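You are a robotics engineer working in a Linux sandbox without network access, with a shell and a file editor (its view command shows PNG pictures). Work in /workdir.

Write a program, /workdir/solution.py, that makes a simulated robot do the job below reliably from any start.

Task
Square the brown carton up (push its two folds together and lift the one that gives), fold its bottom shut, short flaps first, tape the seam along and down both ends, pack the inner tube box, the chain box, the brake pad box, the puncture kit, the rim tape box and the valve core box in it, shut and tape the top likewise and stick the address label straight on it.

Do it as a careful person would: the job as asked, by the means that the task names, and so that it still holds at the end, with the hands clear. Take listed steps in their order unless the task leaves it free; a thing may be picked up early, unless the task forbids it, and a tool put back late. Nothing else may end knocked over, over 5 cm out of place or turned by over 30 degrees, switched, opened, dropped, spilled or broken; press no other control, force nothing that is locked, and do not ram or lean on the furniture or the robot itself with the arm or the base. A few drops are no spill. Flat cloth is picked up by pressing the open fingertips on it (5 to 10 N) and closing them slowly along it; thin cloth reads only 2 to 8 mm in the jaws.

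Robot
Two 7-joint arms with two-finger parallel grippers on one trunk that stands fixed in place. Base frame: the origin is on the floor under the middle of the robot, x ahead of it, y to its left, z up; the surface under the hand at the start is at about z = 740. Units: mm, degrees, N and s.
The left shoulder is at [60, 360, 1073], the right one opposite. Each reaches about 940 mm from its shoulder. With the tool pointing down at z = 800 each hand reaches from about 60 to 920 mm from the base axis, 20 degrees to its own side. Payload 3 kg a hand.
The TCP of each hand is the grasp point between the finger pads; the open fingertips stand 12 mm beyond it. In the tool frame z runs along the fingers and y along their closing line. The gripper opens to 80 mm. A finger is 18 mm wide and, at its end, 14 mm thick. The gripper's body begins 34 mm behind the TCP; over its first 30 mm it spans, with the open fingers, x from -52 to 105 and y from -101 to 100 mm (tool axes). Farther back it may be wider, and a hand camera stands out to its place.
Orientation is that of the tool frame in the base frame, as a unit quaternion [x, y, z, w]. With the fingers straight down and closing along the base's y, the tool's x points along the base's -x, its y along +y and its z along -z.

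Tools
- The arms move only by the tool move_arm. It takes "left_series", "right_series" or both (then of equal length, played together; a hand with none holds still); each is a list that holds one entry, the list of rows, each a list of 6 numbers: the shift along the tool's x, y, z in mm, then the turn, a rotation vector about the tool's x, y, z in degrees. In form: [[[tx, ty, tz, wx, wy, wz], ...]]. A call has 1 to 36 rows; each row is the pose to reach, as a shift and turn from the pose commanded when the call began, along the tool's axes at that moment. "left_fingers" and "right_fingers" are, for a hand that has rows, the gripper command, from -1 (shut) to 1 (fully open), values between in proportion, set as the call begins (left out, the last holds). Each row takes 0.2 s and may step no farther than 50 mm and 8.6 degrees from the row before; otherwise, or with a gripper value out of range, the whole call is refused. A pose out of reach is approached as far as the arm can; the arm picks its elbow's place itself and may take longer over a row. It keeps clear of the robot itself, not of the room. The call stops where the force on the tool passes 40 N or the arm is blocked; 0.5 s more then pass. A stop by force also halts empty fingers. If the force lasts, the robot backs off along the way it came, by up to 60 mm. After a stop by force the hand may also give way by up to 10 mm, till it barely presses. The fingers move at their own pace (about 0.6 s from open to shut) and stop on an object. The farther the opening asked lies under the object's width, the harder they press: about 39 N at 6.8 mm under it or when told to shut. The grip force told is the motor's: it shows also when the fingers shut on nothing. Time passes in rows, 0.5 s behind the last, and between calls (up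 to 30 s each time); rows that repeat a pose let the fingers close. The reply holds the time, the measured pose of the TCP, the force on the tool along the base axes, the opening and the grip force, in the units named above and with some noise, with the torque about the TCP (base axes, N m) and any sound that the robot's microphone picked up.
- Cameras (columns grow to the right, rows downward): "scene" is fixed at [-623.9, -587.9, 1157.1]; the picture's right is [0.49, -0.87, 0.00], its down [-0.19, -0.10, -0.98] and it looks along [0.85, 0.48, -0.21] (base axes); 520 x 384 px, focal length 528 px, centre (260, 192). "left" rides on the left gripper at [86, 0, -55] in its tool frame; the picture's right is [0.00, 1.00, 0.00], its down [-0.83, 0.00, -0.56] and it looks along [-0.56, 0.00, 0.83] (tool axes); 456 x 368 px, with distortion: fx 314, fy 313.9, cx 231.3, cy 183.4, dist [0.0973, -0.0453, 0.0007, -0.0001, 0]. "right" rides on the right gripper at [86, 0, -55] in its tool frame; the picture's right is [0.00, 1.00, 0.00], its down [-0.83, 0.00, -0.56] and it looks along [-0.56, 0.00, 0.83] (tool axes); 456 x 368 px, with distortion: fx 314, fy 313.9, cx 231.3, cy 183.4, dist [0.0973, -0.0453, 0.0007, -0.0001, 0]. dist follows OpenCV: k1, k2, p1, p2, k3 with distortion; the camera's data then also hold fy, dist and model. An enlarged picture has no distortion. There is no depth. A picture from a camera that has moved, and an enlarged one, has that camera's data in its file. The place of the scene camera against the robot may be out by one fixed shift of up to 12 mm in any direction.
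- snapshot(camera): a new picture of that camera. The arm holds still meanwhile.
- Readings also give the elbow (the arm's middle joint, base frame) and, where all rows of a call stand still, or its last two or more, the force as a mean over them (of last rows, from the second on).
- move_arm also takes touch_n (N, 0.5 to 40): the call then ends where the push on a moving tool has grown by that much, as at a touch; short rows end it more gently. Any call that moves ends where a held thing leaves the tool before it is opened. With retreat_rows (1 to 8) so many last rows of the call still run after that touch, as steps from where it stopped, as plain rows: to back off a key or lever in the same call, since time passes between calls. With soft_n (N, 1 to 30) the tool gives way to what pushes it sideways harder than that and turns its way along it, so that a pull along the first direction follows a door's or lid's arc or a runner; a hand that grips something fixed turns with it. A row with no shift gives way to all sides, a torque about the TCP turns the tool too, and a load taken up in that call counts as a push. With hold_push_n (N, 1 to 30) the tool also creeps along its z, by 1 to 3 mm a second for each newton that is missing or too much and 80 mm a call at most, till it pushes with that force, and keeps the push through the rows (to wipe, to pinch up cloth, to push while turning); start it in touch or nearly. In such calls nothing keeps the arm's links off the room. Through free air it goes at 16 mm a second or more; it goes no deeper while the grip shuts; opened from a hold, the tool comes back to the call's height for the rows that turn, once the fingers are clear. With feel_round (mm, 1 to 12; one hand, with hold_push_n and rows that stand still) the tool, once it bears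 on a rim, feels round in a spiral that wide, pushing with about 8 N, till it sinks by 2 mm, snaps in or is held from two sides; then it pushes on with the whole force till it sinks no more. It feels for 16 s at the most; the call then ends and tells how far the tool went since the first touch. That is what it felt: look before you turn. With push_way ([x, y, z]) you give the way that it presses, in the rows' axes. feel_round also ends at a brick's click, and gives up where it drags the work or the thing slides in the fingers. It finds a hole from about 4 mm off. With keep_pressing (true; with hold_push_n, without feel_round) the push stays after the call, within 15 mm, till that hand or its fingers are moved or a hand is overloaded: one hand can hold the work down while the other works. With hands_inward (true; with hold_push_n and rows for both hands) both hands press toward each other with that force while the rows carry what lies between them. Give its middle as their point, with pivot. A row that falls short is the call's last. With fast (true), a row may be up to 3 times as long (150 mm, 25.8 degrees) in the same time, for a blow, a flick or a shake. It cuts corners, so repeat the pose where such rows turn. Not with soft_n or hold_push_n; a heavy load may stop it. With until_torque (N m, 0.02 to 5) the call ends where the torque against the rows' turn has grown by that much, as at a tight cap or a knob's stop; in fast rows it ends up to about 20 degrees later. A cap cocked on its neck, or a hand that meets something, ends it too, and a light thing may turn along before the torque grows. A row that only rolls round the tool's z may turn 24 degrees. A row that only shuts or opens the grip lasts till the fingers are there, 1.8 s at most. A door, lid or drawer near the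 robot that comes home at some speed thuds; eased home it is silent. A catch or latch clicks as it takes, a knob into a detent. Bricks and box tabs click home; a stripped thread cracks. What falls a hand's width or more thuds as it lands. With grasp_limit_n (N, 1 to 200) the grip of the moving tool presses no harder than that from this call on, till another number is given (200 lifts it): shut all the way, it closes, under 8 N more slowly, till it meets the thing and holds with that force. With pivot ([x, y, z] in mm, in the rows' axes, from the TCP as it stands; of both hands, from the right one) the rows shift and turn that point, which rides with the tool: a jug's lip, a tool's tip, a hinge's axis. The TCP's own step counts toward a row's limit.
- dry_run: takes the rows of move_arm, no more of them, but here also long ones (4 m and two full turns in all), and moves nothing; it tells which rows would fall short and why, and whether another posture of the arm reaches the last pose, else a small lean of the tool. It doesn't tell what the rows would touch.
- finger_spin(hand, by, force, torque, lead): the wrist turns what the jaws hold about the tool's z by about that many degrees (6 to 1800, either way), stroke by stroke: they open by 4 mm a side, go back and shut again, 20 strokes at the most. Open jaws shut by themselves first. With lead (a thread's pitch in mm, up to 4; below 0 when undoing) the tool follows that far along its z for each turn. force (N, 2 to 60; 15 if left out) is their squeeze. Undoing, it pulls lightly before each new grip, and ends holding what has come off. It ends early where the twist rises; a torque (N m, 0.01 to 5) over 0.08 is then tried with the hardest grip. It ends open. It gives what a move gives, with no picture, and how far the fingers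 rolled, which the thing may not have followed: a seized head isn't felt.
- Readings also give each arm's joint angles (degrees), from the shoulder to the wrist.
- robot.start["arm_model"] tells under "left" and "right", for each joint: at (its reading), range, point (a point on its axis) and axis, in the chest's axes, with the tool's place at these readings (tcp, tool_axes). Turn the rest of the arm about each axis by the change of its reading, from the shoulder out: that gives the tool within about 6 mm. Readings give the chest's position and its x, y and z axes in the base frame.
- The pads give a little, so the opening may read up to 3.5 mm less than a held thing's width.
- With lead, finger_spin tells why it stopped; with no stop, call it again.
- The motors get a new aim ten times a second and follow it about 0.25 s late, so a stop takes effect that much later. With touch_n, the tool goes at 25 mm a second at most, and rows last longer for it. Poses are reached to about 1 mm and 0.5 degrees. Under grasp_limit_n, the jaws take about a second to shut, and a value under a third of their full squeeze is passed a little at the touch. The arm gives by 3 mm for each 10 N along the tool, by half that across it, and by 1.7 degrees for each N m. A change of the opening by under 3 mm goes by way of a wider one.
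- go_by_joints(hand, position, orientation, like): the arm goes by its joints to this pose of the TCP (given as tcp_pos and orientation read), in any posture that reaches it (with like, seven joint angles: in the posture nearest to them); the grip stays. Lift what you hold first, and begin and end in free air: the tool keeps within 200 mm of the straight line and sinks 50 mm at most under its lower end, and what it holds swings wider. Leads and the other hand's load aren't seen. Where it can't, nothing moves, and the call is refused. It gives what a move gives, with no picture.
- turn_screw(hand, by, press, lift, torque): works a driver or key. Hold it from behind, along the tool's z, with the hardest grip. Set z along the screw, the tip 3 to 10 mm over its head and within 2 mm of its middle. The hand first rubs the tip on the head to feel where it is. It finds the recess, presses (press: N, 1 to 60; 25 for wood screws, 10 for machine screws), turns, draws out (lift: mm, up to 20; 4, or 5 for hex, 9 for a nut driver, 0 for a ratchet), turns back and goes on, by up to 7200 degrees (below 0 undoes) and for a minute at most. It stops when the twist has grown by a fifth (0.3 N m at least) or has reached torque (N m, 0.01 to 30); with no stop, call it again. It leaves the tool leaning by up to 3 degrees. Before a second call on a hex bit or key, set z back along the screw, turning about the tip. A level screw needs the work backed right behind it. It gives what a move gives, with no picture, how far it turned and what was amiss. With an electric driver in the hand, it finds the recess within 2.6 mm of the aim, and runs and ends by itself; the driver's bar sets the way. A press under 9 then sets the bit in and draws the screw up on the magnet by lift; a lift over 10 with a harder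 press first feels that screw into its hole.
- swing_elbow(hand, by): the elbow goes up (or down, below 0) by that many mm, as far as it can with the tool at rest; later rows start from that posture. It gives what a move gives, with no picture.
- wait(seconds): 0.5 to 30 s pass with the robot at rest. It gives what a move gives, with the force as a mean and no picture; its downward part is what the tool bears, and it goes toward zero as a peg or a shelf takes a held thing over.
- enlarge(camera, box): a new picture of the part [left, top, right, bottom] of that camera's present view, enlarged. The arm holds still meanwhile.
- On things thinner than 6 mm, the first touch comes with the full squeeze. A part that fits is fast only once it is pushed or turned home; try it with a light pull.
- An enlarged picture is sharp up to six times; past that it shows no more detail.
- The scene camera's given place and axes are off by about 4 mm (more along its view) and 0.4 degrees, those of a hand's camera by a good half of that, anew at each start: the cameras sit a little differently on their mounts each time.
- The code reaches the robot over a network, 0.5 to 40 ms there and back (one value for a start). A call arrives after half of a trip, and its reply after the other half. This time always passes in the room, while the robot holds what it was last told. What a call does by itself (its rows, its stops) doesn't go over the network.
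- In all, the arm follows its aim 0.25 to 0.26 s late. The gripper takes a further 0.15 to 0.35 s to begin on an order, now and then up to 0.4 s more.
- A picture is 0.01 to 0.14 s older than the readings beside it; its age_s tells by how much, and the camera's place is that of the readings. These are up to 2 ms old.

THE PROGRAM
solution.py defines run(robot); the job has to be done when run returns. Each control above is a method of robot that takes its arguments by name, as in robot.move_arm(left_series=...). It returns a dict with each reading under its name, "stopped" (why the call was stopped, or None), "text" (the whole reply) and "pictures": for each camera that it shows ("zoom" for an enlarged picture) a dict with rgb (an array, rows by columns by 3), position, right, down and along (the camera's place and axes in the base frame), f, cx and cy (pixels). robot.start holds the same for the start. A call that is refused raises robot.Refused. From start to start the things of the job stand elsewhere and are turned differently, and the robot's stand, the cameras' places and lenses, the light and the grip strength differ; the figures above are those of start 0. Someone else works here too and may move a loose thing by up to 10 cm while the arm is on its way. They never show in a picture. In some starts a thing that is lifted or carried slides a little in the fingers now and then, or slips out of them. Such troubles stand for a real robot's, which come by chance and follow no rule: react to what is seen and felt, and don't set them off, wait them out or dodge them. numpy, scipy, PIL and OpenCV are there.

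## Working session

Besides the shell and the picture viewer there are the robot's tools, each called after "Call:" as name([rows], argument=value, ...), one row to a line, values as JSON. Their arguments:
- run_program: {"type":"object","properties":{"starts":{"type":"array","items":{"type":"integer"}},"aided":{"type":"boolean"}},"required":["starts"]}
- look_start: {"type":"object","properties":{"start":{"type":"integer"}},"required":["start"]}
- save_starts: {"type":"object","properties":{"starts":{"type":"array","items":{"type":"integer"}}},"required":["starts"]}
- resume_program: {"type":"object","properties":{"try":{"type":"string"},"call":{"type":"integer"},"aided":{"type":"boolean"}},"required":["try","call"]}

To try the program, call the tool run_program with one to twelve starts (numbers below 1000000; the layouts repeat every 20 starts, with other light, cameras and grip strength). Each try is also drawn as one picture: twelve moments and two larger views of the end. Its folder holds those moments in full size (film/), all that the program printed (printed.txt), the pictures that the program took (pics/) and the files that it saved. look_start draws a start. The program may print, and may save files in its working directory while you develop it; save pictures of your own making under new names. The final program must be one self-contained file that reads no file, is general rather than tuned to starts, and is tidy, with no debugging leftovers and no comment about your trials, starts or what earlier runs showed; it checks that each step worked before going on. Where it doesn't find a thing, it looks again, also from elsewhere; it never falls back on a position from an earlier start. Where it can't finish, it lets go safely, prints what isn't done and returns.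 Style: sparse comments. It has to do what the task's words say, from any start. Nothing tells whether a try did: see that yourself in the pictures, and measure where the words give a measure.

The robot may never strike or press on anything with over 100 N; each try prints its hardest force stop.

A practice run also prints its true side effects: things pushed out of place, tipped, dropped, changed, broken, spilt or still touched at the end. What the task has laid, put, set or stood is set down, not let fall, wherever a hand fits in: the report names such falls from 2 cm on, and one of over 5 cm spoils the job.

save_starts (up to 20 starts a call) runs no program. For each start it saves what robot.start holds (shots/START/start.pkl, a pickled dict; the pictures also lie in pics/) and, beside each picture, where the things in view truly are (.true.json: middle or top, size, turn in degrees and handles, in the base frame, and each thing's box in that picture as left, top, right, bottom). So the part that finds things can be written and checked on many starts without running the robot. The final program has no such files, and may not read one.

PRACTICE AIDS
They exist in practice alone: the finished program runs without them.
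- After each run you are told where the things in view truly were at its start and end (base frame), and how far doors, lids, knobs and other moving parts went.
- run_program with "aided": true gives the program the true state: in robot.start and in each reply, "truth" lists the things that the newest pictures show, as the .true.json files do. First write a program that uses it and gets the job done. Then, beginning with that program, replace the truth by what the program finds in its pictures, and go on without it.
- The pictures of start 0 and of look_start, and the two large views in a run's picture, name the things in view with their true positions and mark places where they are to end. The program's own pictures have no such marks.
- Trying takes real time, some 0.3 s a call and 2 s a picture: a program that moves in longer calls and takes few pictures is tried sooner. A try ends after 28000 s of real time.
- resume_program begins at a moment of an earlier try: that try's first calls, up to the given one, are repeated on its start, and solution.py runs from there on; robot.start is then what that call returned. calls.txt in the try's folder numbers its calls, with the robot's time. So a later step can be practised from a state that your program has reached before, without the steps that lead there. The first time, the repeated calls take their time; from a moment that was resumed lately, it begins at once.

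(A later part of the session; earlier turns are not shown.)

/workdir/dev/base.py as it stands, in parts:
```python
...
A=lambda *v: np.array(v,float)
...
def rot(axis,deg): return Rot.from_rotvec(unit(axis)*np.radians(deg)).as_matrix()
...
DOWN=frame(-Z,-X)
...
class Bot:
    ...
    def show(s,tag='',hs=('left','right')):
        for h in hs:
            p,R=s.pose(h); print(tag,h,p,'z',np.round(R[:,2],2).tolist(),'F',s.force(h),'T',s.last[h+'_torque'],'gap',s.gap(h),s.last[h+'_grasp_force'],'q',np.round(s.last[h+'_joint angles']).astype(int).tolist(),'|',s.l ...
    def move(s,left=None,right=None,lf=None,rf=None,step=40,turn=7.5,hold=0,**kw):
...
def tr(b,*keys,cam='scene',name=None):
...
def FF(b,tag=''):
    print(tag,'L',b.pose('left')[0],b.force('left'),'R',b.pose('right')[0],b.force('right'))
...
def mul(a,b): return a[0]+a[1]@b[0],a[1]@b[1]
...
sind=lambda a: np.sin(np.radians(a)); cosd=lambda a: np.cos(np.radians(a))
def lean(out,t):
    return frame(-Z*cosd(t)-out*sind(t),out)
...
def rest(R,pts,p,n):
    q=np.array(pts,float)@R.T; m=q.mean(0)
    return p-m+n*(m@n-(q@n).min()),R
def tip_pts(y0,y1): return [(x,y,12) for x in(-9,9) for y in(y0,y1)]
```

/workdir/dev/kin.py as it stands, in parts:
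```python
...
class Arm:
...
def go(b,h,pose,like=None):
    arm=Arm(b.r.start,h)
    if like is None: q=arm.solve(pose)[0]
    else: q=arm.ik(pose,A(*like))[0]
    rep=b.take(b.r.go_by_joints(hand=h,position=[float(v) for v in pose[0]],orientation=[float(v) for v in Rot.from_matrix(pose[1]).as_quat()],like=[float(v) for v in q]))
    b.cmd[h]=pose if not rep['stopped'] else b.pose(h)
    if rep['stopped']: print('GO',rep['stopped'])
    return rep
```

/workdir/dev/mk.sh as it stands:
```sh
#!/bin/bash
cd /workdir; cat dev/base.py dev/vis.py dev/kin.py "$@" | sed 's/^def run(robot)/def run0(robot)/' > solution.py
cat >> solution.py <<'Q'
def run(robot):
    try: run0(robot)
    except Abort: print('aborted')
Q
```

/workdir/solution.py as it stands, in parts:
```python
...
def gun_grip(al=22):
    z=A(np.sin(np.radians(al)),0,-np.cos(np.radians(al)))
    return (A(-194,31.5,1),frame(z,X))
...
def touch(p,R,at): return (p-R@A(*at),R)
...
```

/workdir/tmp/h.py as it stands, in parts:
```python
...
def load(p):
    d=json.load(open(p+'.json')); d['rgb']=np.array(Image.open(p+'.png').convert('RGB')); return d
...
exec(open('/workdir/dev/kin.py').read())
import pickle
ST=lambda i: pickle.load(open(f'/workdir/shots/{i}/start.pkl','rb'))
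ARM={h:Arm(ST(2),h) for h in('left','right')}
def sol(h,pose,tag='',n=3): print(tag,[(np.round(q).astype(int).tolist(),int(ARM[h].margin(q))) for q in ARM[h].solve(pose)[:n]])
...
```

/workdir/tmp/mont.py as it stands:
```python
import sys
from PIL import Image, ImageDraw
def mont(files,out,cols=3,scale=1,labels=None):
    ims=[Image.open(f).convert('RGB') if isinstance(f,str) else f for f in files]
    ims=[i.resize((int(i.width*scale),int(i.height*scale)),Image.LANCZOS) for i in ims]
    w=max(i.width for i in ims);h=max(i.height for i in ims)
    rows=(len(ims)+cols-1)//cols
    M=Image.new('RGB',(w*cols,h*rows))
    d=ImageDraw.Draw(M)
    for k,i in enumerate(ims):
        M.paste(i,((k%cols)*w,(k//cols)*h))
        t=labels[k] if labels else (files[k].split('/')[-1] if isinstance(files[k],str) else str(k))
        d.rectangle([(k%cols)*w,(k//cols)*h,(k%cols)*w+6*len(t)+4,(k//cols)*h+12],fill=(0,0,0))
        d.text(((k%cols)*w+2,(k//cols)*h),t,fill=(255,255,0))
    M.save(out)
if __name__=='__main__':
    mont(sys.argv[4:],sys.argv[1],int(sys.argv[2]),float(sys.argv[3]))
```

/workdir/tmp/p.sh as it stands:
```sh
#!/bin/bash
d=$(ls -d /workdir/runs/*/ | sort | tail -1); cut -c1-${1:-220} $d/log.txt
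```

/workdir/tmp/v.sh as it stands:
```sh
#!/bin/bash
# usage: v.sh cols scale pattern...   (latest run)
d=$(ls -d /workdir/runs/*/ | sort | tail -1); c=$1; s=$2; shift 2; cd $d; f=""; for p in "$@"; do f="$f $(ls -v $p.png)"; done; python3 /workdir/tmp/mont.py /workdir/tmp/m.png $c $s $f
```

```bash
cd /workdir; cat >> dev/sq.py <<'E'
def up(q,d): return q[0]+d*Z,q[1]
def longs(b,C,rim,tops=(20,40,60,90)):
    def H(s,al,r=45,off=0):
        n=s*Y*cosd(al)+Z*sind(al); d=-s*Y*sind(al)+Z*cosd(al)
        return mul(C,rest(lean(s*Y,25),tip_pts(-30,30),A(0,s*75,rim)+r*d+(3.5+off)*n,n))
    b.move(left=H(1,0,150,30),right=H(-1,0,150,30),lf=60,rf=60)
    b.move(left=H(1,0,45,20),right=H(-1,0,45,20)); tr(b,name='l0')
    a0=0
    for top in tops:
        al=list(range(a0,top,10))+[top]; a0=top
        b.move(left=[H(1,a) for a in al],right=[H(-1,a) for a in al],step=8,hold=4); FF(b,top); tr(b,name='l%d'%top)
    return H
E
cat > dev/e1.py <<'E'
def run(robot):
    b=Bot(robot); b.lax=1
    C=(A(397.5,18,740),rot(Z,-1))
    G=(A(76.75,0,240),lean(Y,0))
    b.move(left=up(mul(C,G),60),right=(A(400,-250,1100),lean(-Y,0)),lf=40)
    b.move(left=mul(C,G),step=20); b.move(lf=0,hold=4); b.show()
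    D=(A(420,20,740),rot(Z,90))
    Ts=[(C[0]+(D[0]-C[0])*k+1*Z,rot(Z,-1+91*k)) for k in np.linspace(0,1,14)]
    b.move(left=[mul(T,G) for T in Ts]+[mul(D,G)],hold=2); b.move(lf=40,hold=3); tr(b,name='y')
    b.move(left=up(mul(D,G),70))
    H=longs(b,(D[0],np.eye(3)),177)
    b.move(left=H(1,30,45,10),right=H(-1,30,45,10),step=8); tr(b,name='m')
E
dev/mk.sh dev/sq.py dev/e1.py
```

```text
(no output)
```

Call:
resume_program(try="025_start2", call=54, aided=true)

```text
start 2: the program ran to its end; ended at 111 s after 20 calls; force stops 4, the hardest at 53 N; side effects: spares carton back bottom is still touched; spares carton front bottom is still touched; picture: runs/026_start2/film.png
truly, at the start (base frame, mm): brown carton middle [423.0, 100.0, 742.0], turned -90.0 degrees; inner tube box middle [420.0, 412.0, 761.0], turned 117.0 degrees; brown carton inside top [378.0, 100.0, 818.0], turned -90.0 degrees; chain box middle [314.0, 415.0, 754.0], turned 84.0 degrees; brake pad box middle [600.0, 31.0, 755.0], turned -131.0 degrees; puncture kit middle [638.0, 167.0, 751.0], turned -103.0 degrees; rim tape box middle [671.0, 353.0, 752.0], turned 77.0 degrees; valve core box middle [512.0, 381.0, 752.0], turned -127.0 degrees; address label middle [423.0, -410.0, 815.0], turned -90.0 degrees; brown carton back top flap middle [512.0, -50.0, 751.0], turned to 0.0 degrees (shut 90.0, open 0.0); brown carton back wall middle [423.0, -50.0, 751.0], turned to 178.0 degrees (shut 90.0, open 0.0); brown carton back bottom flap middle [334.0, -50.0, 751.0], turned to 0.0 degrees (shut 90.0, open 0.0); brown carton front top flap middle [512.0, 100.0, 742.0], turned to 0.0 degrees (shut 90.0, open 0.0); red tape gun middle [452.0, -254.0, 769.0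], turned 0.0 degrees; brown carton left top flap middle [508.0, 135.0, 748.0], turned to 0.0 degrees (shut 90.0, open 0.0); brown carton left wall middle [423.0, 135.0, 748.0], turned to 2.0 degrees (shut 90.0, open 0.0)
truly, at the end (base frame, mm): brown carton middle [415.0, -57.0, 869.0], turned 0.0 degrees; inner tube box middle [420.0, 412.0, 761.0], turned 117.0 degrees; chain box middle [314.0, 415.0, 754.0], turned 84.0 degrees; brake pad box middle [600.0, 31.0, 755.0], turned -131.0 degrees; puncture kit middle [638.0, 167.0, 751.0], turned -103.0 degrees; rim tape box middle [671.0, 353.0, 752.0], turned 77.0 degrees; valve core box middle [512.0, 381.0, 752.0], turned -127.0 degrees; brown carton front bottom flap middle [415.0, -51.0, 957.0], turned to 7.4 degrees (shut 90.0, open 0.0); brown carton back bottom flap middle [414.0, 93.0, 955.0], turned to 7.0 degrees (shut 90.0, open 0.0); brown carton back wall middle [415.0, 96.0, 867.0], turned to 90.2 degrees (shut 90.0, open 0.0); brown carton left bottom flap middle [339.0, 20.0, 927.0], turned to 69.9 degrees (shut 90.0, open 0.0); brown carton right wall middle [526.0, 20.0, 868.0], turned to 89.8 degrees (shut 90.0, open 0.0); brown carton left wall middle [303.0, 19.0, 868.0], turned to 89.8 degrees (shut 90.0, open 0.0); brown carton front top flap middle [415.0, -59.0, 780.0], turned to -0.4 degrees (shut 90.0, open 0.0); brown carton back top flap middle [415.0, 95.0, 778.0], turned to 0.6 degrees (shut 90.0, open 0.0); brown carton right top flap middle [527.0, 19.0, 783.0], turned to -0.0 degrees (shut 90.0, open 0.0)
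truly, parts that move: brown carton back top flap turns from 90 (shut) to 0 (open) degrees: 0 at the start, -1.3 to 1.5 on the way, 0.6 at the end; brown carton back wall turns from 90 (shut) to 0 (open) degrees: 178 at the start, 45.2 to 178 on the way, 90.2 at the end; brown carton back bottom flap turns from 90 (shut) to 0 (open) degrees: 0 at the start, 0 to 7.7 on the way, 7 at the end; brown carton front top flap turns from 90 (shut) to 0 (open) degrees: 0 at the start, -1.3 to 1 on the way, -0.4 at the end; brown carton left top flap turns from 90 (shut) to 0 (open) degrees: 0 at the start, 0 to 0 on the way, 0 at the end; brown carton left wall turns from 90 (shut) to 0 (open) degrees: 2 at the start, 2 to 134.8 on the way, 89.8 at the end; brown carton left bottom flap turns from 90 (shut) to 0 (open) degrees: 0 at the start, 0 to 127.6 on the way, 69.9 at the end; brown carton front bottom flap turns from 90 (shut) to 0 (open) degrees: 0 at the start, 0 to 7.7 on the way, 7.4 at the end
```

```bash
cd /workdir; tmp/p.sh 200 | sed 's/ [a-z]tf=[-0-9.]*//g; s/ [br]w=[-0-9.]*//g'; tmp/v.sh 3 .7 y l0 l20 l60 l90 m; tail -1 runs/026*/calls.txt | cut -c1-150
```

```text
 left [473.4  17.  981.3] z [-0.0, -0.0, -1.0] F [0.2 0.2 0.3] T [0.06, -0.02, 0.01] gap 3.1 38.9 q [17, 5, 23, 127, -2, 48, -50] | None
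 right [ 400.9 -252.  1099.5] z [-0.0, -0.0, -1.0] F [ 0.1 -0.7  0.5] T [0.0, 0.0, 0.0] gap 80.0 0.0 q [51, -41, -29, 147, -20, 71, -55] | None
    C[412.0, -57.0, 866.0] y0.0 t90 bbf=-0 fbf=0 lbf=69.9 lw=87.3
    C[412.0, -57.0, 866.0] y0.0 t90 bbf=-0 fbf=0 lbf=69.9 lw=87.3
20 L [420.9 104.3 974.9] [-1.8 30.6  2.4] R [422.2 -65.  973.6] [ -1.4 -31.4   2.1]
    C[415.0, -57.0, 866.0] y0.0 t90 bbf=7.7 fbf=7.7 lbf=69.9 lw=89.9
STOP stopped in row 3 (right hand): the force on the tool passed its limit at 52 N (the reading
40 L [421.5 105.1 975. ] [0.5 5.4 0.1] R [423.4 -65.4 973.7] [ 0.4 -4.1 -0.2]
    C[416.0, -57.0, 866.0] y0.0 t90 bbf=7.3 fbf=7.2 lbf=69.9 lw=89.9
STOP stopped in row 3 (right hand): the force on the tool passed its limit at 53 N (the reading
60 L [422.8 107.6 975. ] [-0.8  7.1  0.1] R [424.  -63.7 973.7] [ 1.4 -2.7  0.9]
    C[417.0, -55.0, 866.0] y0.0 t90 bbf=6.9 fbf=7.3 lbf=69.9 lw=89.8
STOP stopped in row 3 (left hand): the force on the tool passed its limit at 45 N (the readings
90 L [424.2 104.8 973.8] [0.4 2.4 0.3] R [426.1 -66.2 971.8] [-1.2 -5.7 -0.2]
    C[418.0, -57.0, 867.0] y0.0 t90 bbf=7.4 fbf=7 lbf=69.9 lw=90
STOP stopped in row 2 (right hand): the force on the tool passed its limit at 40 N (the reading
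    C[415.0, -57.0, 869.0] y0.0 t91 bbf=7 fbf=7.4 lbf=69.9 lw=89.8
74 111.3 s snapshot
```

View /workdir/tmp/m.png

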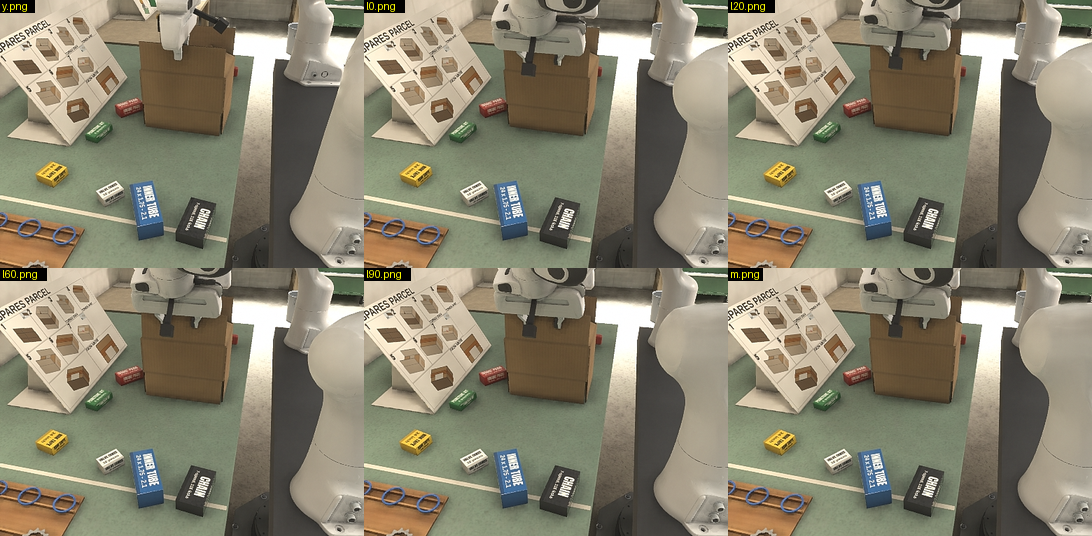

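```bash
cd /workdir; cat >> dev/sq.py <<'E'
def shortH(C,rim):
    def H(s,al,r=None,off=0):
        if r is None: r=np.interp(al,[110,150],[42,33])
        n=s*Y*cosd(al)+Z*sind(al); d=-s*Y*sind(al)+Z*cosd(al)
        return mul(C,rest(rot(X,-15*s)@DOWN,tip_pts(-s*40,-s*54),A(0,s*110,rim)+r*d+(1+off)*n,n))
    return H
E
cat > dev/e1.py <<'E'
def run(robot):
    b=Bot(robot)
    H=shortH((A(397.5,18,740),rot(Z,-1)),173)
    b.move(left=H(1,50,60,20),right=H(-1,50,60,20),lf=80,rf=80)
    for top in (135,145,152,160,168):
        al=list(range(60,top,10))+[top]
        b.move(left=[H(1,a) for a in al],right=[H(-1,a) for a in al],step=10,hold=4); FF(b,top); tr(b,name='f%d'%top)
        al=list(range(top,49,-10))
        b.move(left=[H(1,a) for a in al],right=[H(-1,a) for a in al],step=10,hold=4); tr(b)
    b.move(left=H(1,0,160,50),right=H(-1,0,160,50)); tr(b,name='g')
E
dev/mk.sh dev/sq.py dev/e1.py
```

```text
(no output)
```

Call:
resume_program(try="025_start2", call=54, aided=true)

```text
start 2: the program ran to its end; ended at 124 s after 23 calls; force stops 0; side effects: none; picture: runs/027_start2/film.png
truly, at the start (base frame, mm): brown carton middle [423.0, 100.0, 742.0], turned -90.0 degrees; inner tube box middle [420.0, 412.0, 761.0], turned 117.0 degrees; brown carton inside top [378.0, 100.0, 818.0], turned -90.0 degrees; chain box middle [314.0, 415.0, 754.0], turned 84.0 degrees; brake pad box middle [600.0, 31.0, 755.0], turned -131.0 degrees; puncture kit middle [638.0, 167.0, 751.0], turned -103.0 degrees; rim tape box middle [671.0, 353.0, 752.0], turned 77.0 degrees; valve core box middle [512.0, 381.0, 752.0], turned -127.0 degrees; address label middle [423.0, -410.0, 815.0], turned -90.0 degrees; brown carton back top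 flap middle [512.0, -50.0, 751.0], turned to 0.0 degrees (shut 90.0, open 0.0); brown carton back wall middle [423.0, -50.0, 751.0], turned to 178.0 degrees (shut 90.0, open 0.0); brown carton back bottom flap middle [334.0, -50.0, 751.0], turned to 0.0 degrees (shut 90.0, open 0.0); brown carton front top flap middle [512.0, 100.0, 742.0], turned to 0.0 degrees (shut 90.0, open 0.0); red tape gun middle [452.0, -254.0, 769.0], turned 0.0 degrees; brown carton left top flap middle [508.0, 135.0, 748.0], turned to 0.0 degrees (shut 90.0, open 0.0); brown carton left wall middle [423.0, 135.0, 748.0], turned to 2.0 degrees (shut 90.0, open 0.0)
truly, at the end (base frame, mm): brown carton middle [321.0, 20.0, 866.0], turned -90.0 degrees; inner tube box middle [420.0, 412.0, 761.0], turned 117.0 degrees; brown carton inside top [398.0, 19.0, 911.0], turned -90.0 degrees; chain box middle [314.0, 415.0, 754.0], turned 84.0 degrees; brake pad box middle [600.0, 31.0, 755.0], turned -131.0 degrees; puncture kit middle [638.0, 167.0, 751.0], turned -103.0 degrees; rim tape box middle [671.0, 353.0, 752.0], turned 77.0 degrees; valve core box middle [512.0, 381.0, 752.0], turned -127.0 degrees; address label middle [423.0, -410.0, 815.0], turned -90.0 degrees; brown carton left bottom flap middle [398.0, 92.0, 910.0], turned to 94.7 degrees (shut 90.0, open 0.0); brown carton right bottom flap middle [398.0, -56.0, 909.0], turned to 96.8 degrees (shut 90.0, open 0.0); brown carton left wall middle [399.0, 130.0, 866.0], turned to 88.9 degrees (shut 90.0, open 0.0); brown carton right wall middle [398.0, -94.0, 866.0], turned to 88.9 degrees (shut 90.0, open 0.0); brown carton front bottom flap middle [321.0, 20.0, 955.0], turned to 0.0 degrees (shut 90.0, open 0.0); brown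 carton back bottom flap middle [475.0, 16.0, 955.0], turned to 0.0 degrees (shut 90.0, open 0.0); brown carton left top flap middle [399.0, 130.0, 782.0], turned to -0.0 degrees (shut 90.0, open 0.0)
truly, parts that move: brown carton back top flap turns from 90 (shut) to 0 (open) degrees: 0 at the start, 0 to 0 on the way, 0 at the end; brown carton back wall turns from 90 (shut) to 0 (open) degrees: 178 at the start, 89.4 to 178 on the way, 91.1 at the end; brown carton back bottom flap turns from 90 (shut) to 0 (open) degrees: 0 at the start, 0 to 0 on the way, 0 at the end; brown carton front top flap turns from 90 (shut) to 0 (open) degrees: 0 at the start, 0 to 0 on the way, 0 at the end; brown carton left top flap turns from 90 (shut) to 0 (open) degrees: 0 at the start, 0 to 0 on the way, -0 at the end; brown carton left wall turns from 90 (shut) to 0 (open) degrees: 2 at the start, 2 to 90.6 on the way, 88.9 at the end; brown carton right bottom flap turns from 90 (shut) to 0 (open) degrees: 68.5 at the start, 68.5 to 167 on the way, 96.8 at the end; brown carton left bottom flap turns from 90 (shut) to 0 (open) degrees: 69.9 at the start, 69.9 to 164 on the way, 94.7 at the end
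```

```bash
cd /workdir; tmp/p.sh 200 | sed 's/ [a-z]tf=[-0-9.]*//g; s/ [br]w=[-0-9.]*//g'; tail -1 runs/027*/calls.txt | cut -c1-150
```

```text
135 L [399.5 145.4 893.9] [ 0.9 -4.5  2.2] R [ 394.9 -109.8  892.6] [0.3 4.5 2.7]
    C[321.0, 20.0, 866.0] y-92.0 t90 fbf=0 lbf=130.2 lw=90.5 rbf=133.2
    C[321.0, 20.0, 866.0] y-91.0 t90 bbf=0 fbf=0 lbf=74 lw=90.2 rbf=74.4
145 L [399.2 150.  889.2] [ 0.9 -6.   0.4] R [ 395.4 -115.3  889.3] [0.2 3.7 2.2]
    C[321.0, 20.0, 866.0] y-91.0 t90 bbf=0 fbf=0 lbf=142 lw=89.9 rbf=143.4
    C[321.0, 20.0, 866.0] y-91.0 t90 bbf=0 fbf=0 lbf=80.1 lw=89.6 rbf=80.7
152 L [398.9 152.9 888.1] [ 0.2 -4.3  0.7] R [ 395.3 -118.9  886.6] [-0.1  4.2  0.9]
    C[321.0, 20.0, 866.0] y-91.0 t90 bbf=0 fbf=0 lbf=147.4 lw=89.1 rbf=152
    C[321.0, 20.0, 866.0] y-91.0 t90 bbf=0 fbf=0 lbf=84.8 lw=88.6 rbf=86.6
160 L [399.6 156.6 885.3] [-0.2 -5.4  1.4] R [ 394.3 -123.1  885.2] [1.  4.4 1.8]
    C[321.0, 20.0, 866.0] y-90.0 t90 bbf=0 fbf=0 lbf=155.3 lw=89 rbf=159.7
    C[321.0, 20.0, 866.0] y-90.0 t90 bbf=0 fbf=0 lbf=89.5 lw=88.7 rbf=91.8
168 L [399.9 160.9 883.3] [-0.4 -4.1  3.5] R [ 395.  -126.2  883.3] [-0.9  5.7  5.8]
    C[321.0, 19.0, 866.0] y-90.0 t90 bbf=0 fbf=0 lbf=164 lw=89 rbf=167
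    C[321.0, 20.0, 866.0] y-90.0 t90 bbf=0 fbf=0 lbf=94.7 lw=88.9 rbf=96.8
    C[321.0, 20.0, 866.0] y-90.0 t90 bbf=0 fbf=0 lbf=94.7 lw=88.9 rbf=96.8
77 124.4 s snapshot
```

```bash
cd /workdir; grep -l "gunR(" runs/0*/solution.py | while read f; do echo $f $(sed -n '/^def run/,$p' $f | grep -c gunR); done; sed -n '/^def run/,$p' runs/010_start2/solution.py; sed -n '/^def run/,$p' runs/009_start2/solution.py | head -20
```

```text
runs/007_start2/solution.py 1
runs/008_start2/solution.py 1
runs/009_start2/solution.py 1
runs/010_start2/solution.py 0
runs/011_start2/solution.py 1
runs/012_start2/solution.py 1
runs/013_start2/solution.py 1
runs/014_start2/solution.py 0
runs/015_start2/solution.py 0
runs/016_start2/solution.py 0
runs/017_start2/solution.py 0
runs/018_start2/solution.py 0
runs/019_start2/solution.py 0
runs/020_start2/solution.py 0
runs/021_start2/solution.py 0
runs/022_start2/solution.py 0
runs/023_start2/solution.py 0
runs/024_start2/solution.py 0
runs/025_start2/solution.py 0
runs/026_start2/solution.py 0
runs/027_start2/solution.py 0
def run(robot):
    b=Bot(robot)
    G=(A(592,-302,770),np.eye(3)); GT=gun_grip(0)
    p,R=mul(G,GT)
    b.move(right=(A(450,-300,1050),DOWN),rf=50)
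    go(b,'left',campose(A(330,-20,880),A(400,-270,780),Z)); b.show()
    b.snap('left','a0',[130,110,330,260])
    go(b,'right',(p+100*Z,R),like=[0,16,8,160,-24,5,-148]); b.show(hs=['right'])
    for z in (40,20,15,10,5,0):
        b.move(right=(p+z*Z,R),step=5,hold=2); b.show(hs=['right'])
    b.snap('left','a1',[130,110,330,260])
    b.move(rf=0,hold=5); b.show(hs=['right'])
    b.snap('left','a2',[130,110,330,260])
def run(robot):
    b=Bot(robot)
    G=(A(592,-302,770),np.eye(3)); GT=gun_grip(10)
    p,R=mul(G,GT)
    b.move(left=(A(450,400,1050),DOWN),rf=50)
    go(b,'right',(p+100*Z,R),like=[0,16,8,160,-24,5,-148]); b.show(hs=['right'])
    b.move(right=(p,R),step=15); b.show(hs=['right'])
    b.move(rf=0,hold=5); b.show(hs=['right'])
    b.move(right=(p+230*Z,R),step=15,hold=4); b.show(hs=['right']); tr(b,'gun')
    T=lambda p,lean: mul((A(*p),gunR(-X,lean)),GT)
    go(b,'left',campose(A(440,330,900),A(440,100,790),-Z)); b.show()
    q=T((490,0,850),20)
    go(b,'right',q,like=[24,15,4,136,114,66,-175]); b.show(hs=['right']); tr(b,'gun',name='s0')
    b.snap('left','a0')
```

```bash
cd /workdir; sed -n '/^def run/,$p' runs/012_start2/solution.py | head -14; python3 - <<'E'
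s=open('dev/kin.py').read()
s=s.replace("    arm=Arm(b.r.start,h)\n","    import pickle\n    arm=Arm(b.r.start if 'arm_model' in b.r.start else pickle.load(open('/workdir/shots/2/start.pkl','rb')),h)\n")
open('dev/kin.py','w').write(s)
E
cat >> dev/sq.py <<'E'
GT=(A(-182,31.5,2),gun_grip(10)[1])
def holdpose(C,rim,x,dz): return mul(C,touch(A(x,0,rim+3.5+dz),DOWN,(0,0,12)))
def pickgun(b,G):
    p,R=mul(G,GT); R0=rot(X,-8)@R
    go(b,'right',(p+100*Z,R0),like=[0,16,8,160,-24,5,-148])
    b.move(right=(p,R0),step=15,rf=50); b.move(rf=0,hold=5); b.show(hs=['right'])
    b.move(right=(p+300*Z,R0),step=15,hold=2); tr(b,'gun')
    return (GT[0],G[1].T@R0)
E
cat > dev/e1.py <<'E'
def run(robot):
    b=Bot(robot)
    C=(A(398.5,18,740),np.eye(3))
    G=(A(76.75,0,240),lean(Y,0))
    b.move(left=up(mul(C,G),60),right=(A(400,-250,1100),lean(-Y,0)),lf=40)
    b.move(left=mul(C,G),step=20); b.move(lf=0,hold=4)
    D=(A(430,20,740),rot(Z,90))
    Ts=[(C[0]+(D[0]-C[0])*k+1*Z,rot(Z,90*k)) for k in np.linspace(0,1,14)]
    b.move(left=[mul(T,G) for T in Ts]+[mul(D,G)],hold=2); b.move(lf=40,hold=3); tr(b,name='y')
    b.move(left=up(mul(D,G),70))
    D=(D[0],np.eye(3))
    H=longs(b,D,177,(30,60,88))
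    al=range(80,29,-10)
    b.move(left=[H(1,a) for a in al],right=[H(-1,a) for a in al],step=10); tr(b,name='m')
    b.move(left=up(H(1,30,45,20),100),right=up(H(-1,30,45,60),100))
    b.move(right=(A(450,-300,1050),DOWN),rf=50)
    b.move(left=holdpose(D,177,-20,80),lf=64)
    for dz in (20,0,-4,-7):
        b.move(left=holdpose(D,177,-20,dz),step=8,hold=3); FF(b,dz); tr(b,name='h')
E
dev/mk.sh dev/sq.py dev/e1.py
```

```text
def run(robot):
    b=Bot(robot)
    GT=(A(-182,31.5,2),gun_grip(10)[1])
    T=lambda p,lean: mul((A(*p),gunR(-X,lean)),GT)
    def rep(t): print(t,mul(b.pose('right'),inv(GT))[0],b.force('right'),b.last['right_torque'],b.gap('right'),b.last.get('sound'))
    for lean,dz in ((20,-3),(-10,-2),(-30,-1)):
        b.move(right=T((405,0,790),20 if lean==20 else lean))
        b.move(right=T((510,0,780),lean))
        b.move(right=T((510,0,766+dz),lean),step=3,hold=6); rep(lean)
        for x in (495,480,450):
            b.move(right=T((x,0,766+dz),lean),step=5,hold=3); rep(x)
        b.snap('left','a%d'%(lean+100),[130,100,330,260])
        b.move(right=T((440,0,790),lean),step=5,hold=3); rep('up')
        b.snap('left','b%d'%(lean+100),[130,100,330,260])
```

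Call:
resume_program(try="027_start2", call=77, aided=true)

```text
start 2: the program ran to its end; ended at 168 s after 29 calls; force stops 0; side effects: spares carton back bottom is still touched; spares carton front bottom is still touched; picture: runs/028_start2/film.png
truly, at the start (base frame, mm): brown carton middle [423.0, 100.0, 742.0], turned -90.0 degrees; inner tube box middle [420.0, 412.0, 761.0], turned 117.0 degrees; brown carton inside top [378.0, 100.0, 818.0], turned -90.0 degrees; chain box middle [314.0, 415.0, 754.0], turned 84.0 degrees; brake pad box middle [600.0, 31.0, 755.0], turned -131.0 degrees; puncture kit middle [638.0, 167.0, 751.0], turned -103.0 degrees; rim tape box middle [671.0, 353.0, 752.0], turned 77.0 degrees; valve core box middle [512.0, 381.0, 752.0], turned -127.0 degrees; address label middle [423.0, -410.0, 815.0], turned -90.0 degrees; brown carton back top flap middle [512.0, -50.0, 751.0], turned to 0.0 degrees (shut 90.0, open 0.0); brown carton back wall middle [423.0, -50.0, 751.0], turned to 178.0 degrees (shut 90.0, open 0.0); brown carton back bottom flap middle [334.0, -50.0, 751.0], turned to 0.0 degrees (shut 90.0, open 0.0); brown carton front top flap middle [512.0, 100.0, 742.0], turned to 0.0 degrees (shut 90.0, open 0.0); red tape gun middle [452.0, -254.0, 769.0], turned 0.0 degrees; brown carton left top flap middle [508.0, 135.0, 748.0], turned to 0.0 degrees (shut 90.0, open 0.0); brown carton left wall middle [423.0, 135.0, 748.0], turned to 2.0 degrees (shut 90.0, open 0.0)
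truly, at the end (base frame, mm): brown carton middle [429.0, -30.0, 866.0], turned -1.0 degrees; inner tube box middle [420.0, 412.0, 761.0], turned 117.0 degrees; brown carton inside top [430.0, 46.0, 911.0], turned -1.0 degrees; chain box middle [314.0, 415.0, 754.0], turned 84.0 degrees; brake pad box middle [600.0, 31.0, 755.0], turned -131.0 degrees; puncture kit middle [638.0, 167.0, 751.0], turned -103.0 degrees; rim tape box middle [671.0, 353.0, 752.0], turned 77.0 degrees; valve core box middle [512.0, 381.0, 752.0], turned -127.0 degrees; address label middle [423.0, -410.0, 815.0], turned -90.0 degrees; brown carton front bottom flap middle [429.0, 6.0, 929.0], turned to 71.6 degrees (shut 90.0, open 0.0); brown carton left bottom flap middle [359.0, 46.0, 910.0], turned to 94.5 degrees (shut 90.0, open 0.0); brown carton back bottom flap middle [437.0, 85.0, 919.0], turned to 86.5 degrees (shut 90.0, open 0.0); brown carton right bottom flap middle [507.0, 47.0, 909.0], turned to 96.5 degrees (shut 90.0, open 0.0); brown carton left wall middle [321.0, 48.0, 866.0], turned to 87.4 degrees (shut 90.0, open 0.0); brown carton back wall middle [437.0, 123.0, 866.0], turned to 92.6 degrees (shut 90.0, open 0.0); brown carton front top flap middle [429.0, -29.0, 778.0], turned to 1.8 degrees (shut 90.0, open 0.0)
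truly, parts that move: brown carton back top flap turns from 90 (shut) to 0 (open) degrees: 0 at the start, 0 to 6.9 on the way, 6.9 at the end; brown carton back wall turns from 90 (shut) to 0 (open) degrees: 178 at the start, 89.4 to 178 on the way, 92.6 at the end; brown carton back bottom flap turns from 90 (shut) to 0 (open) degrees: 0 at the start, -0.1 to 86.5 on the way, 86.5 at the end; brown carton front top flap turns from 90 (shut) to 0 (open) degrees: 0 at the start, 0 to 1.8 on the way, 1.8 at the end; brown carton left top flap turns from 90 (shut) to 0 (open) degrees: 0 at the start, 0 to 0 on the way, -0 at the end; brown carton left wall turns from 90 (shut) to 0 (open) degrees: 2 at the start, 2 to 90.6 on the way, 87.4 at the end; brown carton right bottom flap turns from 90 (shut) to 0 (open) degrees: 68.5 at the start, 68.5 to 167 on the way, 96.5 at the end; brown carton left bottom flap turns from 90 (shut) to 0 (open) degrees: 69.9 at the start, 69.9 to 164 on the way, 94.5 at the end
```

```bash
cd /workdir; tmp/p.sh 200 | sed 's/ [br]w=[-0-9.]*//g'; tail -1 runs/028*/calls.txt | cut -c1-150;  tmp/v.sh 3 .7 l88 m h
```

```text
    C[427.0, -55.0, 866.0] y0.0 t90 bbf=0.1 btf=0.7 fbf=0 lbf=94.6 ltf=-0 lw=87.4 rbf=96.7
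    C[427.0, -55.0, 866.0] y0.0 t90 bbf=0.1 btf=0.7 fbf=0 lbf=94.6 ltf=-0 lw=87.4 rbf=96.7
30 L [430.4  89.1 973.3] [ 0.6  7.2 -0.4] R [431.4 -46.4 971.9] [-0.8 -8.5 -0.5]
    bbf=28.6 btf=0.7 fbf=25.2 lbf=94.6 ltf=-0 lw=87.8 rbf=96.7 rtf=-0
60 L [430.5  65.5 957.9] [-0.3  6.   3.3] R [431.3 -23.2 955.1] [-2.4 -5.7  3.4]
    bbf=57.6 btf=0.7 fbf=55.5 lbf=94.6 ltf=-0 lw=87.4 rbf=96.6
88 L [430.8  57.2 940.4] [0.  3.5 4.6] R [432.5 -14.4 939.3] [-2.1 -4.6  7.7]
    bbf=81.2 btf=1.2 fbf=80.2 lbf=94.5 lw=87.5 rbf=96.6
    bbf=41.3 btf=0.8 fbf=40.6 lbf=94.5 ltf=-0 lw=87.4 rbf=96.6 rtf=-0
20 L [410.8  21.2 956.5] [-0.2 -1.9  3. ] R [ 450.  -297.9 1051.9] [ 0.8 -0.3  0.8]
    C[429.0, -31.0, 870.0] y-1.0 t92 bbf=71.1 fbf=40.6 lbf=94.5 lw=87.4 rbf=96.6
0 L [410.8  19.8 940.7] [-0.5 -2.2 12.4] R [ 449.9 -297.9 1051.9] [0.1 0.  0. ]
    C[429.0, -28.0, 866.0] y-1.0 t90 bbf=82.4 fbf=56.1 lbf=94.5 lw=87.4 rbf=96.5
-4 L [411.1  19.1 937.8] [-1.7 -1.1 15.3] R [ 449.8 -297.9 1052. ] [-0.6  0.   0.4]
    C[429.0, -29.0, 866.0] y-1.0 t90 bbf=84.9 fbf=65 lbf=94.5 lw=87.4 rbf=96.5
-7 L [411.   18.9 935.7] [-2.4 -1.2 16. ] R [ 449.8 -297.9 1052. ] [ 0.2  0.2 -0.2]
    C[429.0, -30.0, 866.0] y-1.0 t90 bbf=86.5 fbf=71.6 lbf=94.5 lw=87.4 rbf=96.5
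106 168.0 s snapshot
```

View /workdir/tmp/m.png

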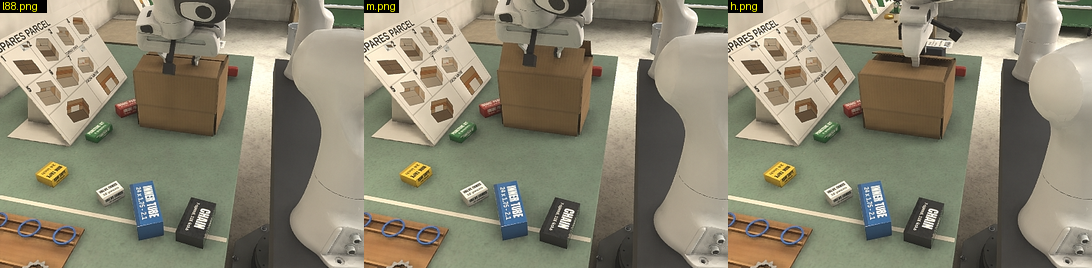

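```bash
cd /workdir; ls; ls dev tmp runs | head -120; cat dev/base.py
```

```text
dev
pics
runs
shots
solution.py
start0
tmp
dev:
base.py
e1.py
kin.py
mk.sh
sq.py
vis.py

runs:
002_start1
003_start2
004_start2
005_start2
006_start2
007_start2
008_start2
009_start2
010_start2
011_start2
012_start2
013_start2
014_start2
015_start2
016_start2
017_start2
018_start2
019_start2
020_start2
021_start2
022_start2
023_start2
024_start2
025_start2
026_start2
027_start2
028_start2

tmp:
h.py
lay.py
m.png
m2.png
mont.py
p.sh
v.sh
import numpy as np, cv2, json
from scipy.spatial.transform import Rotation as Rot
np.set_printoptions(precision=1, suppress=True, linewidth=160)
A=lambda *v: np.array(v,float)
X,Y,Z=np.eye(3)
def unit(v):
    v=np.asarray(v,float); return v/np.linalg.norm(v)
def rot(axis,deg): return Rot.from_rotvec(unit(axis)*np.radians(deg)).as_matrix()
def frame(z,x):
    z=unit(z); x=unit(x-z*np.dot(x,z)); return np.column_stack([x,np.cross(z,x),z])
DOWN=frame(-Z,-X)
def angle(R): return np.degrees(Rot.from_matrix(R).magnitude())
class Abort(Exception): pass
class Bot:
    def __init__(s,robot):
        s.r=robot; s.cmd={}; s.take(robot.start)
        for h in('left','right'): s.cmd[h]=s.pose(h)
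    def take(s,rep):
        if 'left_tcp_pos' in rep: s.last=rep
        if rep.get('truth'): s.truth=rep['truth']
        return rep
    def pose(s,h): return A(*s.last[h+'_tcp_pos']),Rot.from_quat(s.last[h+'_orientation']).as_matrix()
    def force(s,h): return A(*s.last[h+'_ft_force'])
    def gap(s,h): return s.last[h+'_finger_gap']
    def show(s,tag='',hs=('left','right')):
        for h in hs:
            p,R=s.pose(h); print(tag,h,p,'z',np.round(R[:,2],2).tolist(),'F',s.force(h),'T',s.last[h+'_torque'],'gap',s.gap(h),s.last[h+'_grasp_force'],'q',np.round(s.last[h+'_joint angles']).astype(int).tolist(),'|',s.last.get('stopped'))
    def move(s,left=None,right=None,lf=None,rf=None,step=40,turn=7.5,hold=0,**kw):
        W={h:(w if isinstance(w,list) else [w]) for h,w in(('left',left),('right',right)) if w is not None}
        for h,f in (('left',lf),('right',rf)):
            if f is not None and h not in W: W[h]=[s.cmd[h]]
        n=max(len(w) for w in W.values())
        for h in W: W[h]=[s.cmd[h]]+W[h]+[W[h][-1]]*(n-len(W[h]))
        P={h:[] for h in W}
        for i in range(n):
            k=max(1,int(np.ceil(max(max(np.linalg.norm(w[i+1][0]-w[i][0])/step,angle(w[i][1].T@w[i+1][1])/turn) for w in W.values())-1e-6)))
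            for h,w in W.items():
                rv=Rot.from_matrix(w[i][1].T@w[i+1][1]).as_rotvec()
                for j in range(1,k+1):
                    P[h].append((w[i][0]+(w[i+1][0]-w[i][0])*j/k,w[i][1]@Rot.from_rotvec(rv*j/k).as_matrix()))
        for h in P: P[h]+=[P[h][-1]]*hold
        N=len(next(iter(P.values())))
        i=0
        while i<N:
            m=36
            for h in P:
                for j,(p,R) in enumerate(P[h][i:i+36]):
                    if angle(s.cmd[h][1].T@R)>170: m=min(m,max(j,1));break
            args=dict(kw)
            for h,f in(('left',lf),('right',rf)):
                if h not in P: continue
                p0,R0=s.cmd[h]
                args[h+'_series']=[[[float(v) for v in np.r_[R0.T@(p-p0),Rot.from_matrix(R0.T@R).as_rotvec(degrees=True)]] for p,R in P[h][i:i+m]]]
                if f is not None: args[h+'_fingers']=float(np.clip(f/40-1,-1,1))
            rep=s.take(s.r.move_arm(**args))
            for h in P:
                s.cmd[h]=P[h][min(i+m,N)-1]
                p,R=s.pose(h)
                if rep['stopped'] or np.linalg.norm(p-s.cmd[h][0])>12 or angle(R.T@s.cmd[h][1])>5 or 'hold_push_n' in kw or 'soft_n' in kw:
                    F=R.T@s.force(h)
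                    s.cmd[h]=(p-R@(F*A(.15,.15,.3))*(np.linalg.norm(F)>2),R)
            if rep['stopped']:
                print('STOP',rep['stopped'][:90])
                if 'touch_n' not in kw and not getattr(s,'lax',0): s.show(); tr(s,name='stop'); raise Abort
                return rep
            i+=m
        return rep
    def snap(s,cam,name=None,box=None):
        rep=s.r.enlarge(camera=cam,box=box) if box else s.r.snapshot(camera=cam)
        s.take(rep)
        pic=rep['pictures']['zoom' if box else cam]
        if name: cv2.imwrite(name+'.png',np.ascontiguousarray(pic['rgb'][:,:,::-1])); json.dump({k:(np.asarray(v).tolist()) for k,v in pic.items() if k!='rgb'},open(name+'.json','w'))
        return pic
CAMP=A(86,0,-55); CAMA=unit(A(-.5614,0,.8275))
def campose(eye,target,down):
    al=unit(target-eye); d=unit(down-al*np.dot(down,al)); r=np.cross(d,al)
    C=np.column_stack([r,d,al]); Ct=np.column_stack([Y,np.cross(CAMA,Y),CAMA])
    R=C@Ct.T
    return eye-R@CAMP,R
def tr(b,*keys,cam='scene',name=None):
    b.snap(cam,name)
    o=[]
    for t in b.truth:
        n=t['name']
        if n=='brown carton': o.append('C%s y%s t%s'%(t['centre'],t['yaw'],t['tilt']))
        elif 'now' in t: o.append('%s=%g'%(''.join(w[0] for w in n.split()[2:]),t['now']))
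        elif any(k in n for k in keys): o.append('%s%s y%s t%s'%(n,t.get('centre'),t.get('yaw'),t.get('tilt')))
    print('   ',' '.join(sorted(o)))
def FF(b,tag=''):
    print(tag,'L',b.pose('left')[0],b.force('left'),'R',b.pose('right')[0],b.force('right'))
def tip(p,R): return (A(*p)-12*R[:,2],R)
def mul(a,b): return a[0]+a[1]@b[0],a[1]@b[1]
def inv(a): return -a[1].T@a[0],a[1].T
def gunR(travel,lean):
    a=-Z*np.cos(np.radians(lean))-travel*np.sin(np.radians(lean)); b=-travel*np.cos(np.radians(lean))+Z*np.sin(np.radians(lean))
    return np.column_stack([a,b,np.cross(a,b)])
def gun_grip(al=22):
    z=A(np.sin(np.radians(al)),0,-np.cos(np.radians(al)))
    return (A(-194,31.5,1),frame(z,X))
sind=lambda a: np.sin(np.radians(a)); cosd=lambda a: np.cos(np.radians(a))
def lean(out,t):
    return frame(-Z*cosd(t)-out*sind(t),out)
def touch(p,R,at): return (p-R@A(*at),R)
import builtins
_log=open('log.txt','w')
def print(*a,**k): builtins.print(*a,**k,file=_log,flush=True)
def rest(R,pts,p,n):
    q=np.array(pts,float)@R.T; m=q.mean(0)
    return p-m+n*(m@n-(q@n).min()),R
def tip_pts(y0,y1): return [(x,y,12) for x in(-9,9) for y in(y0,y1)]
```

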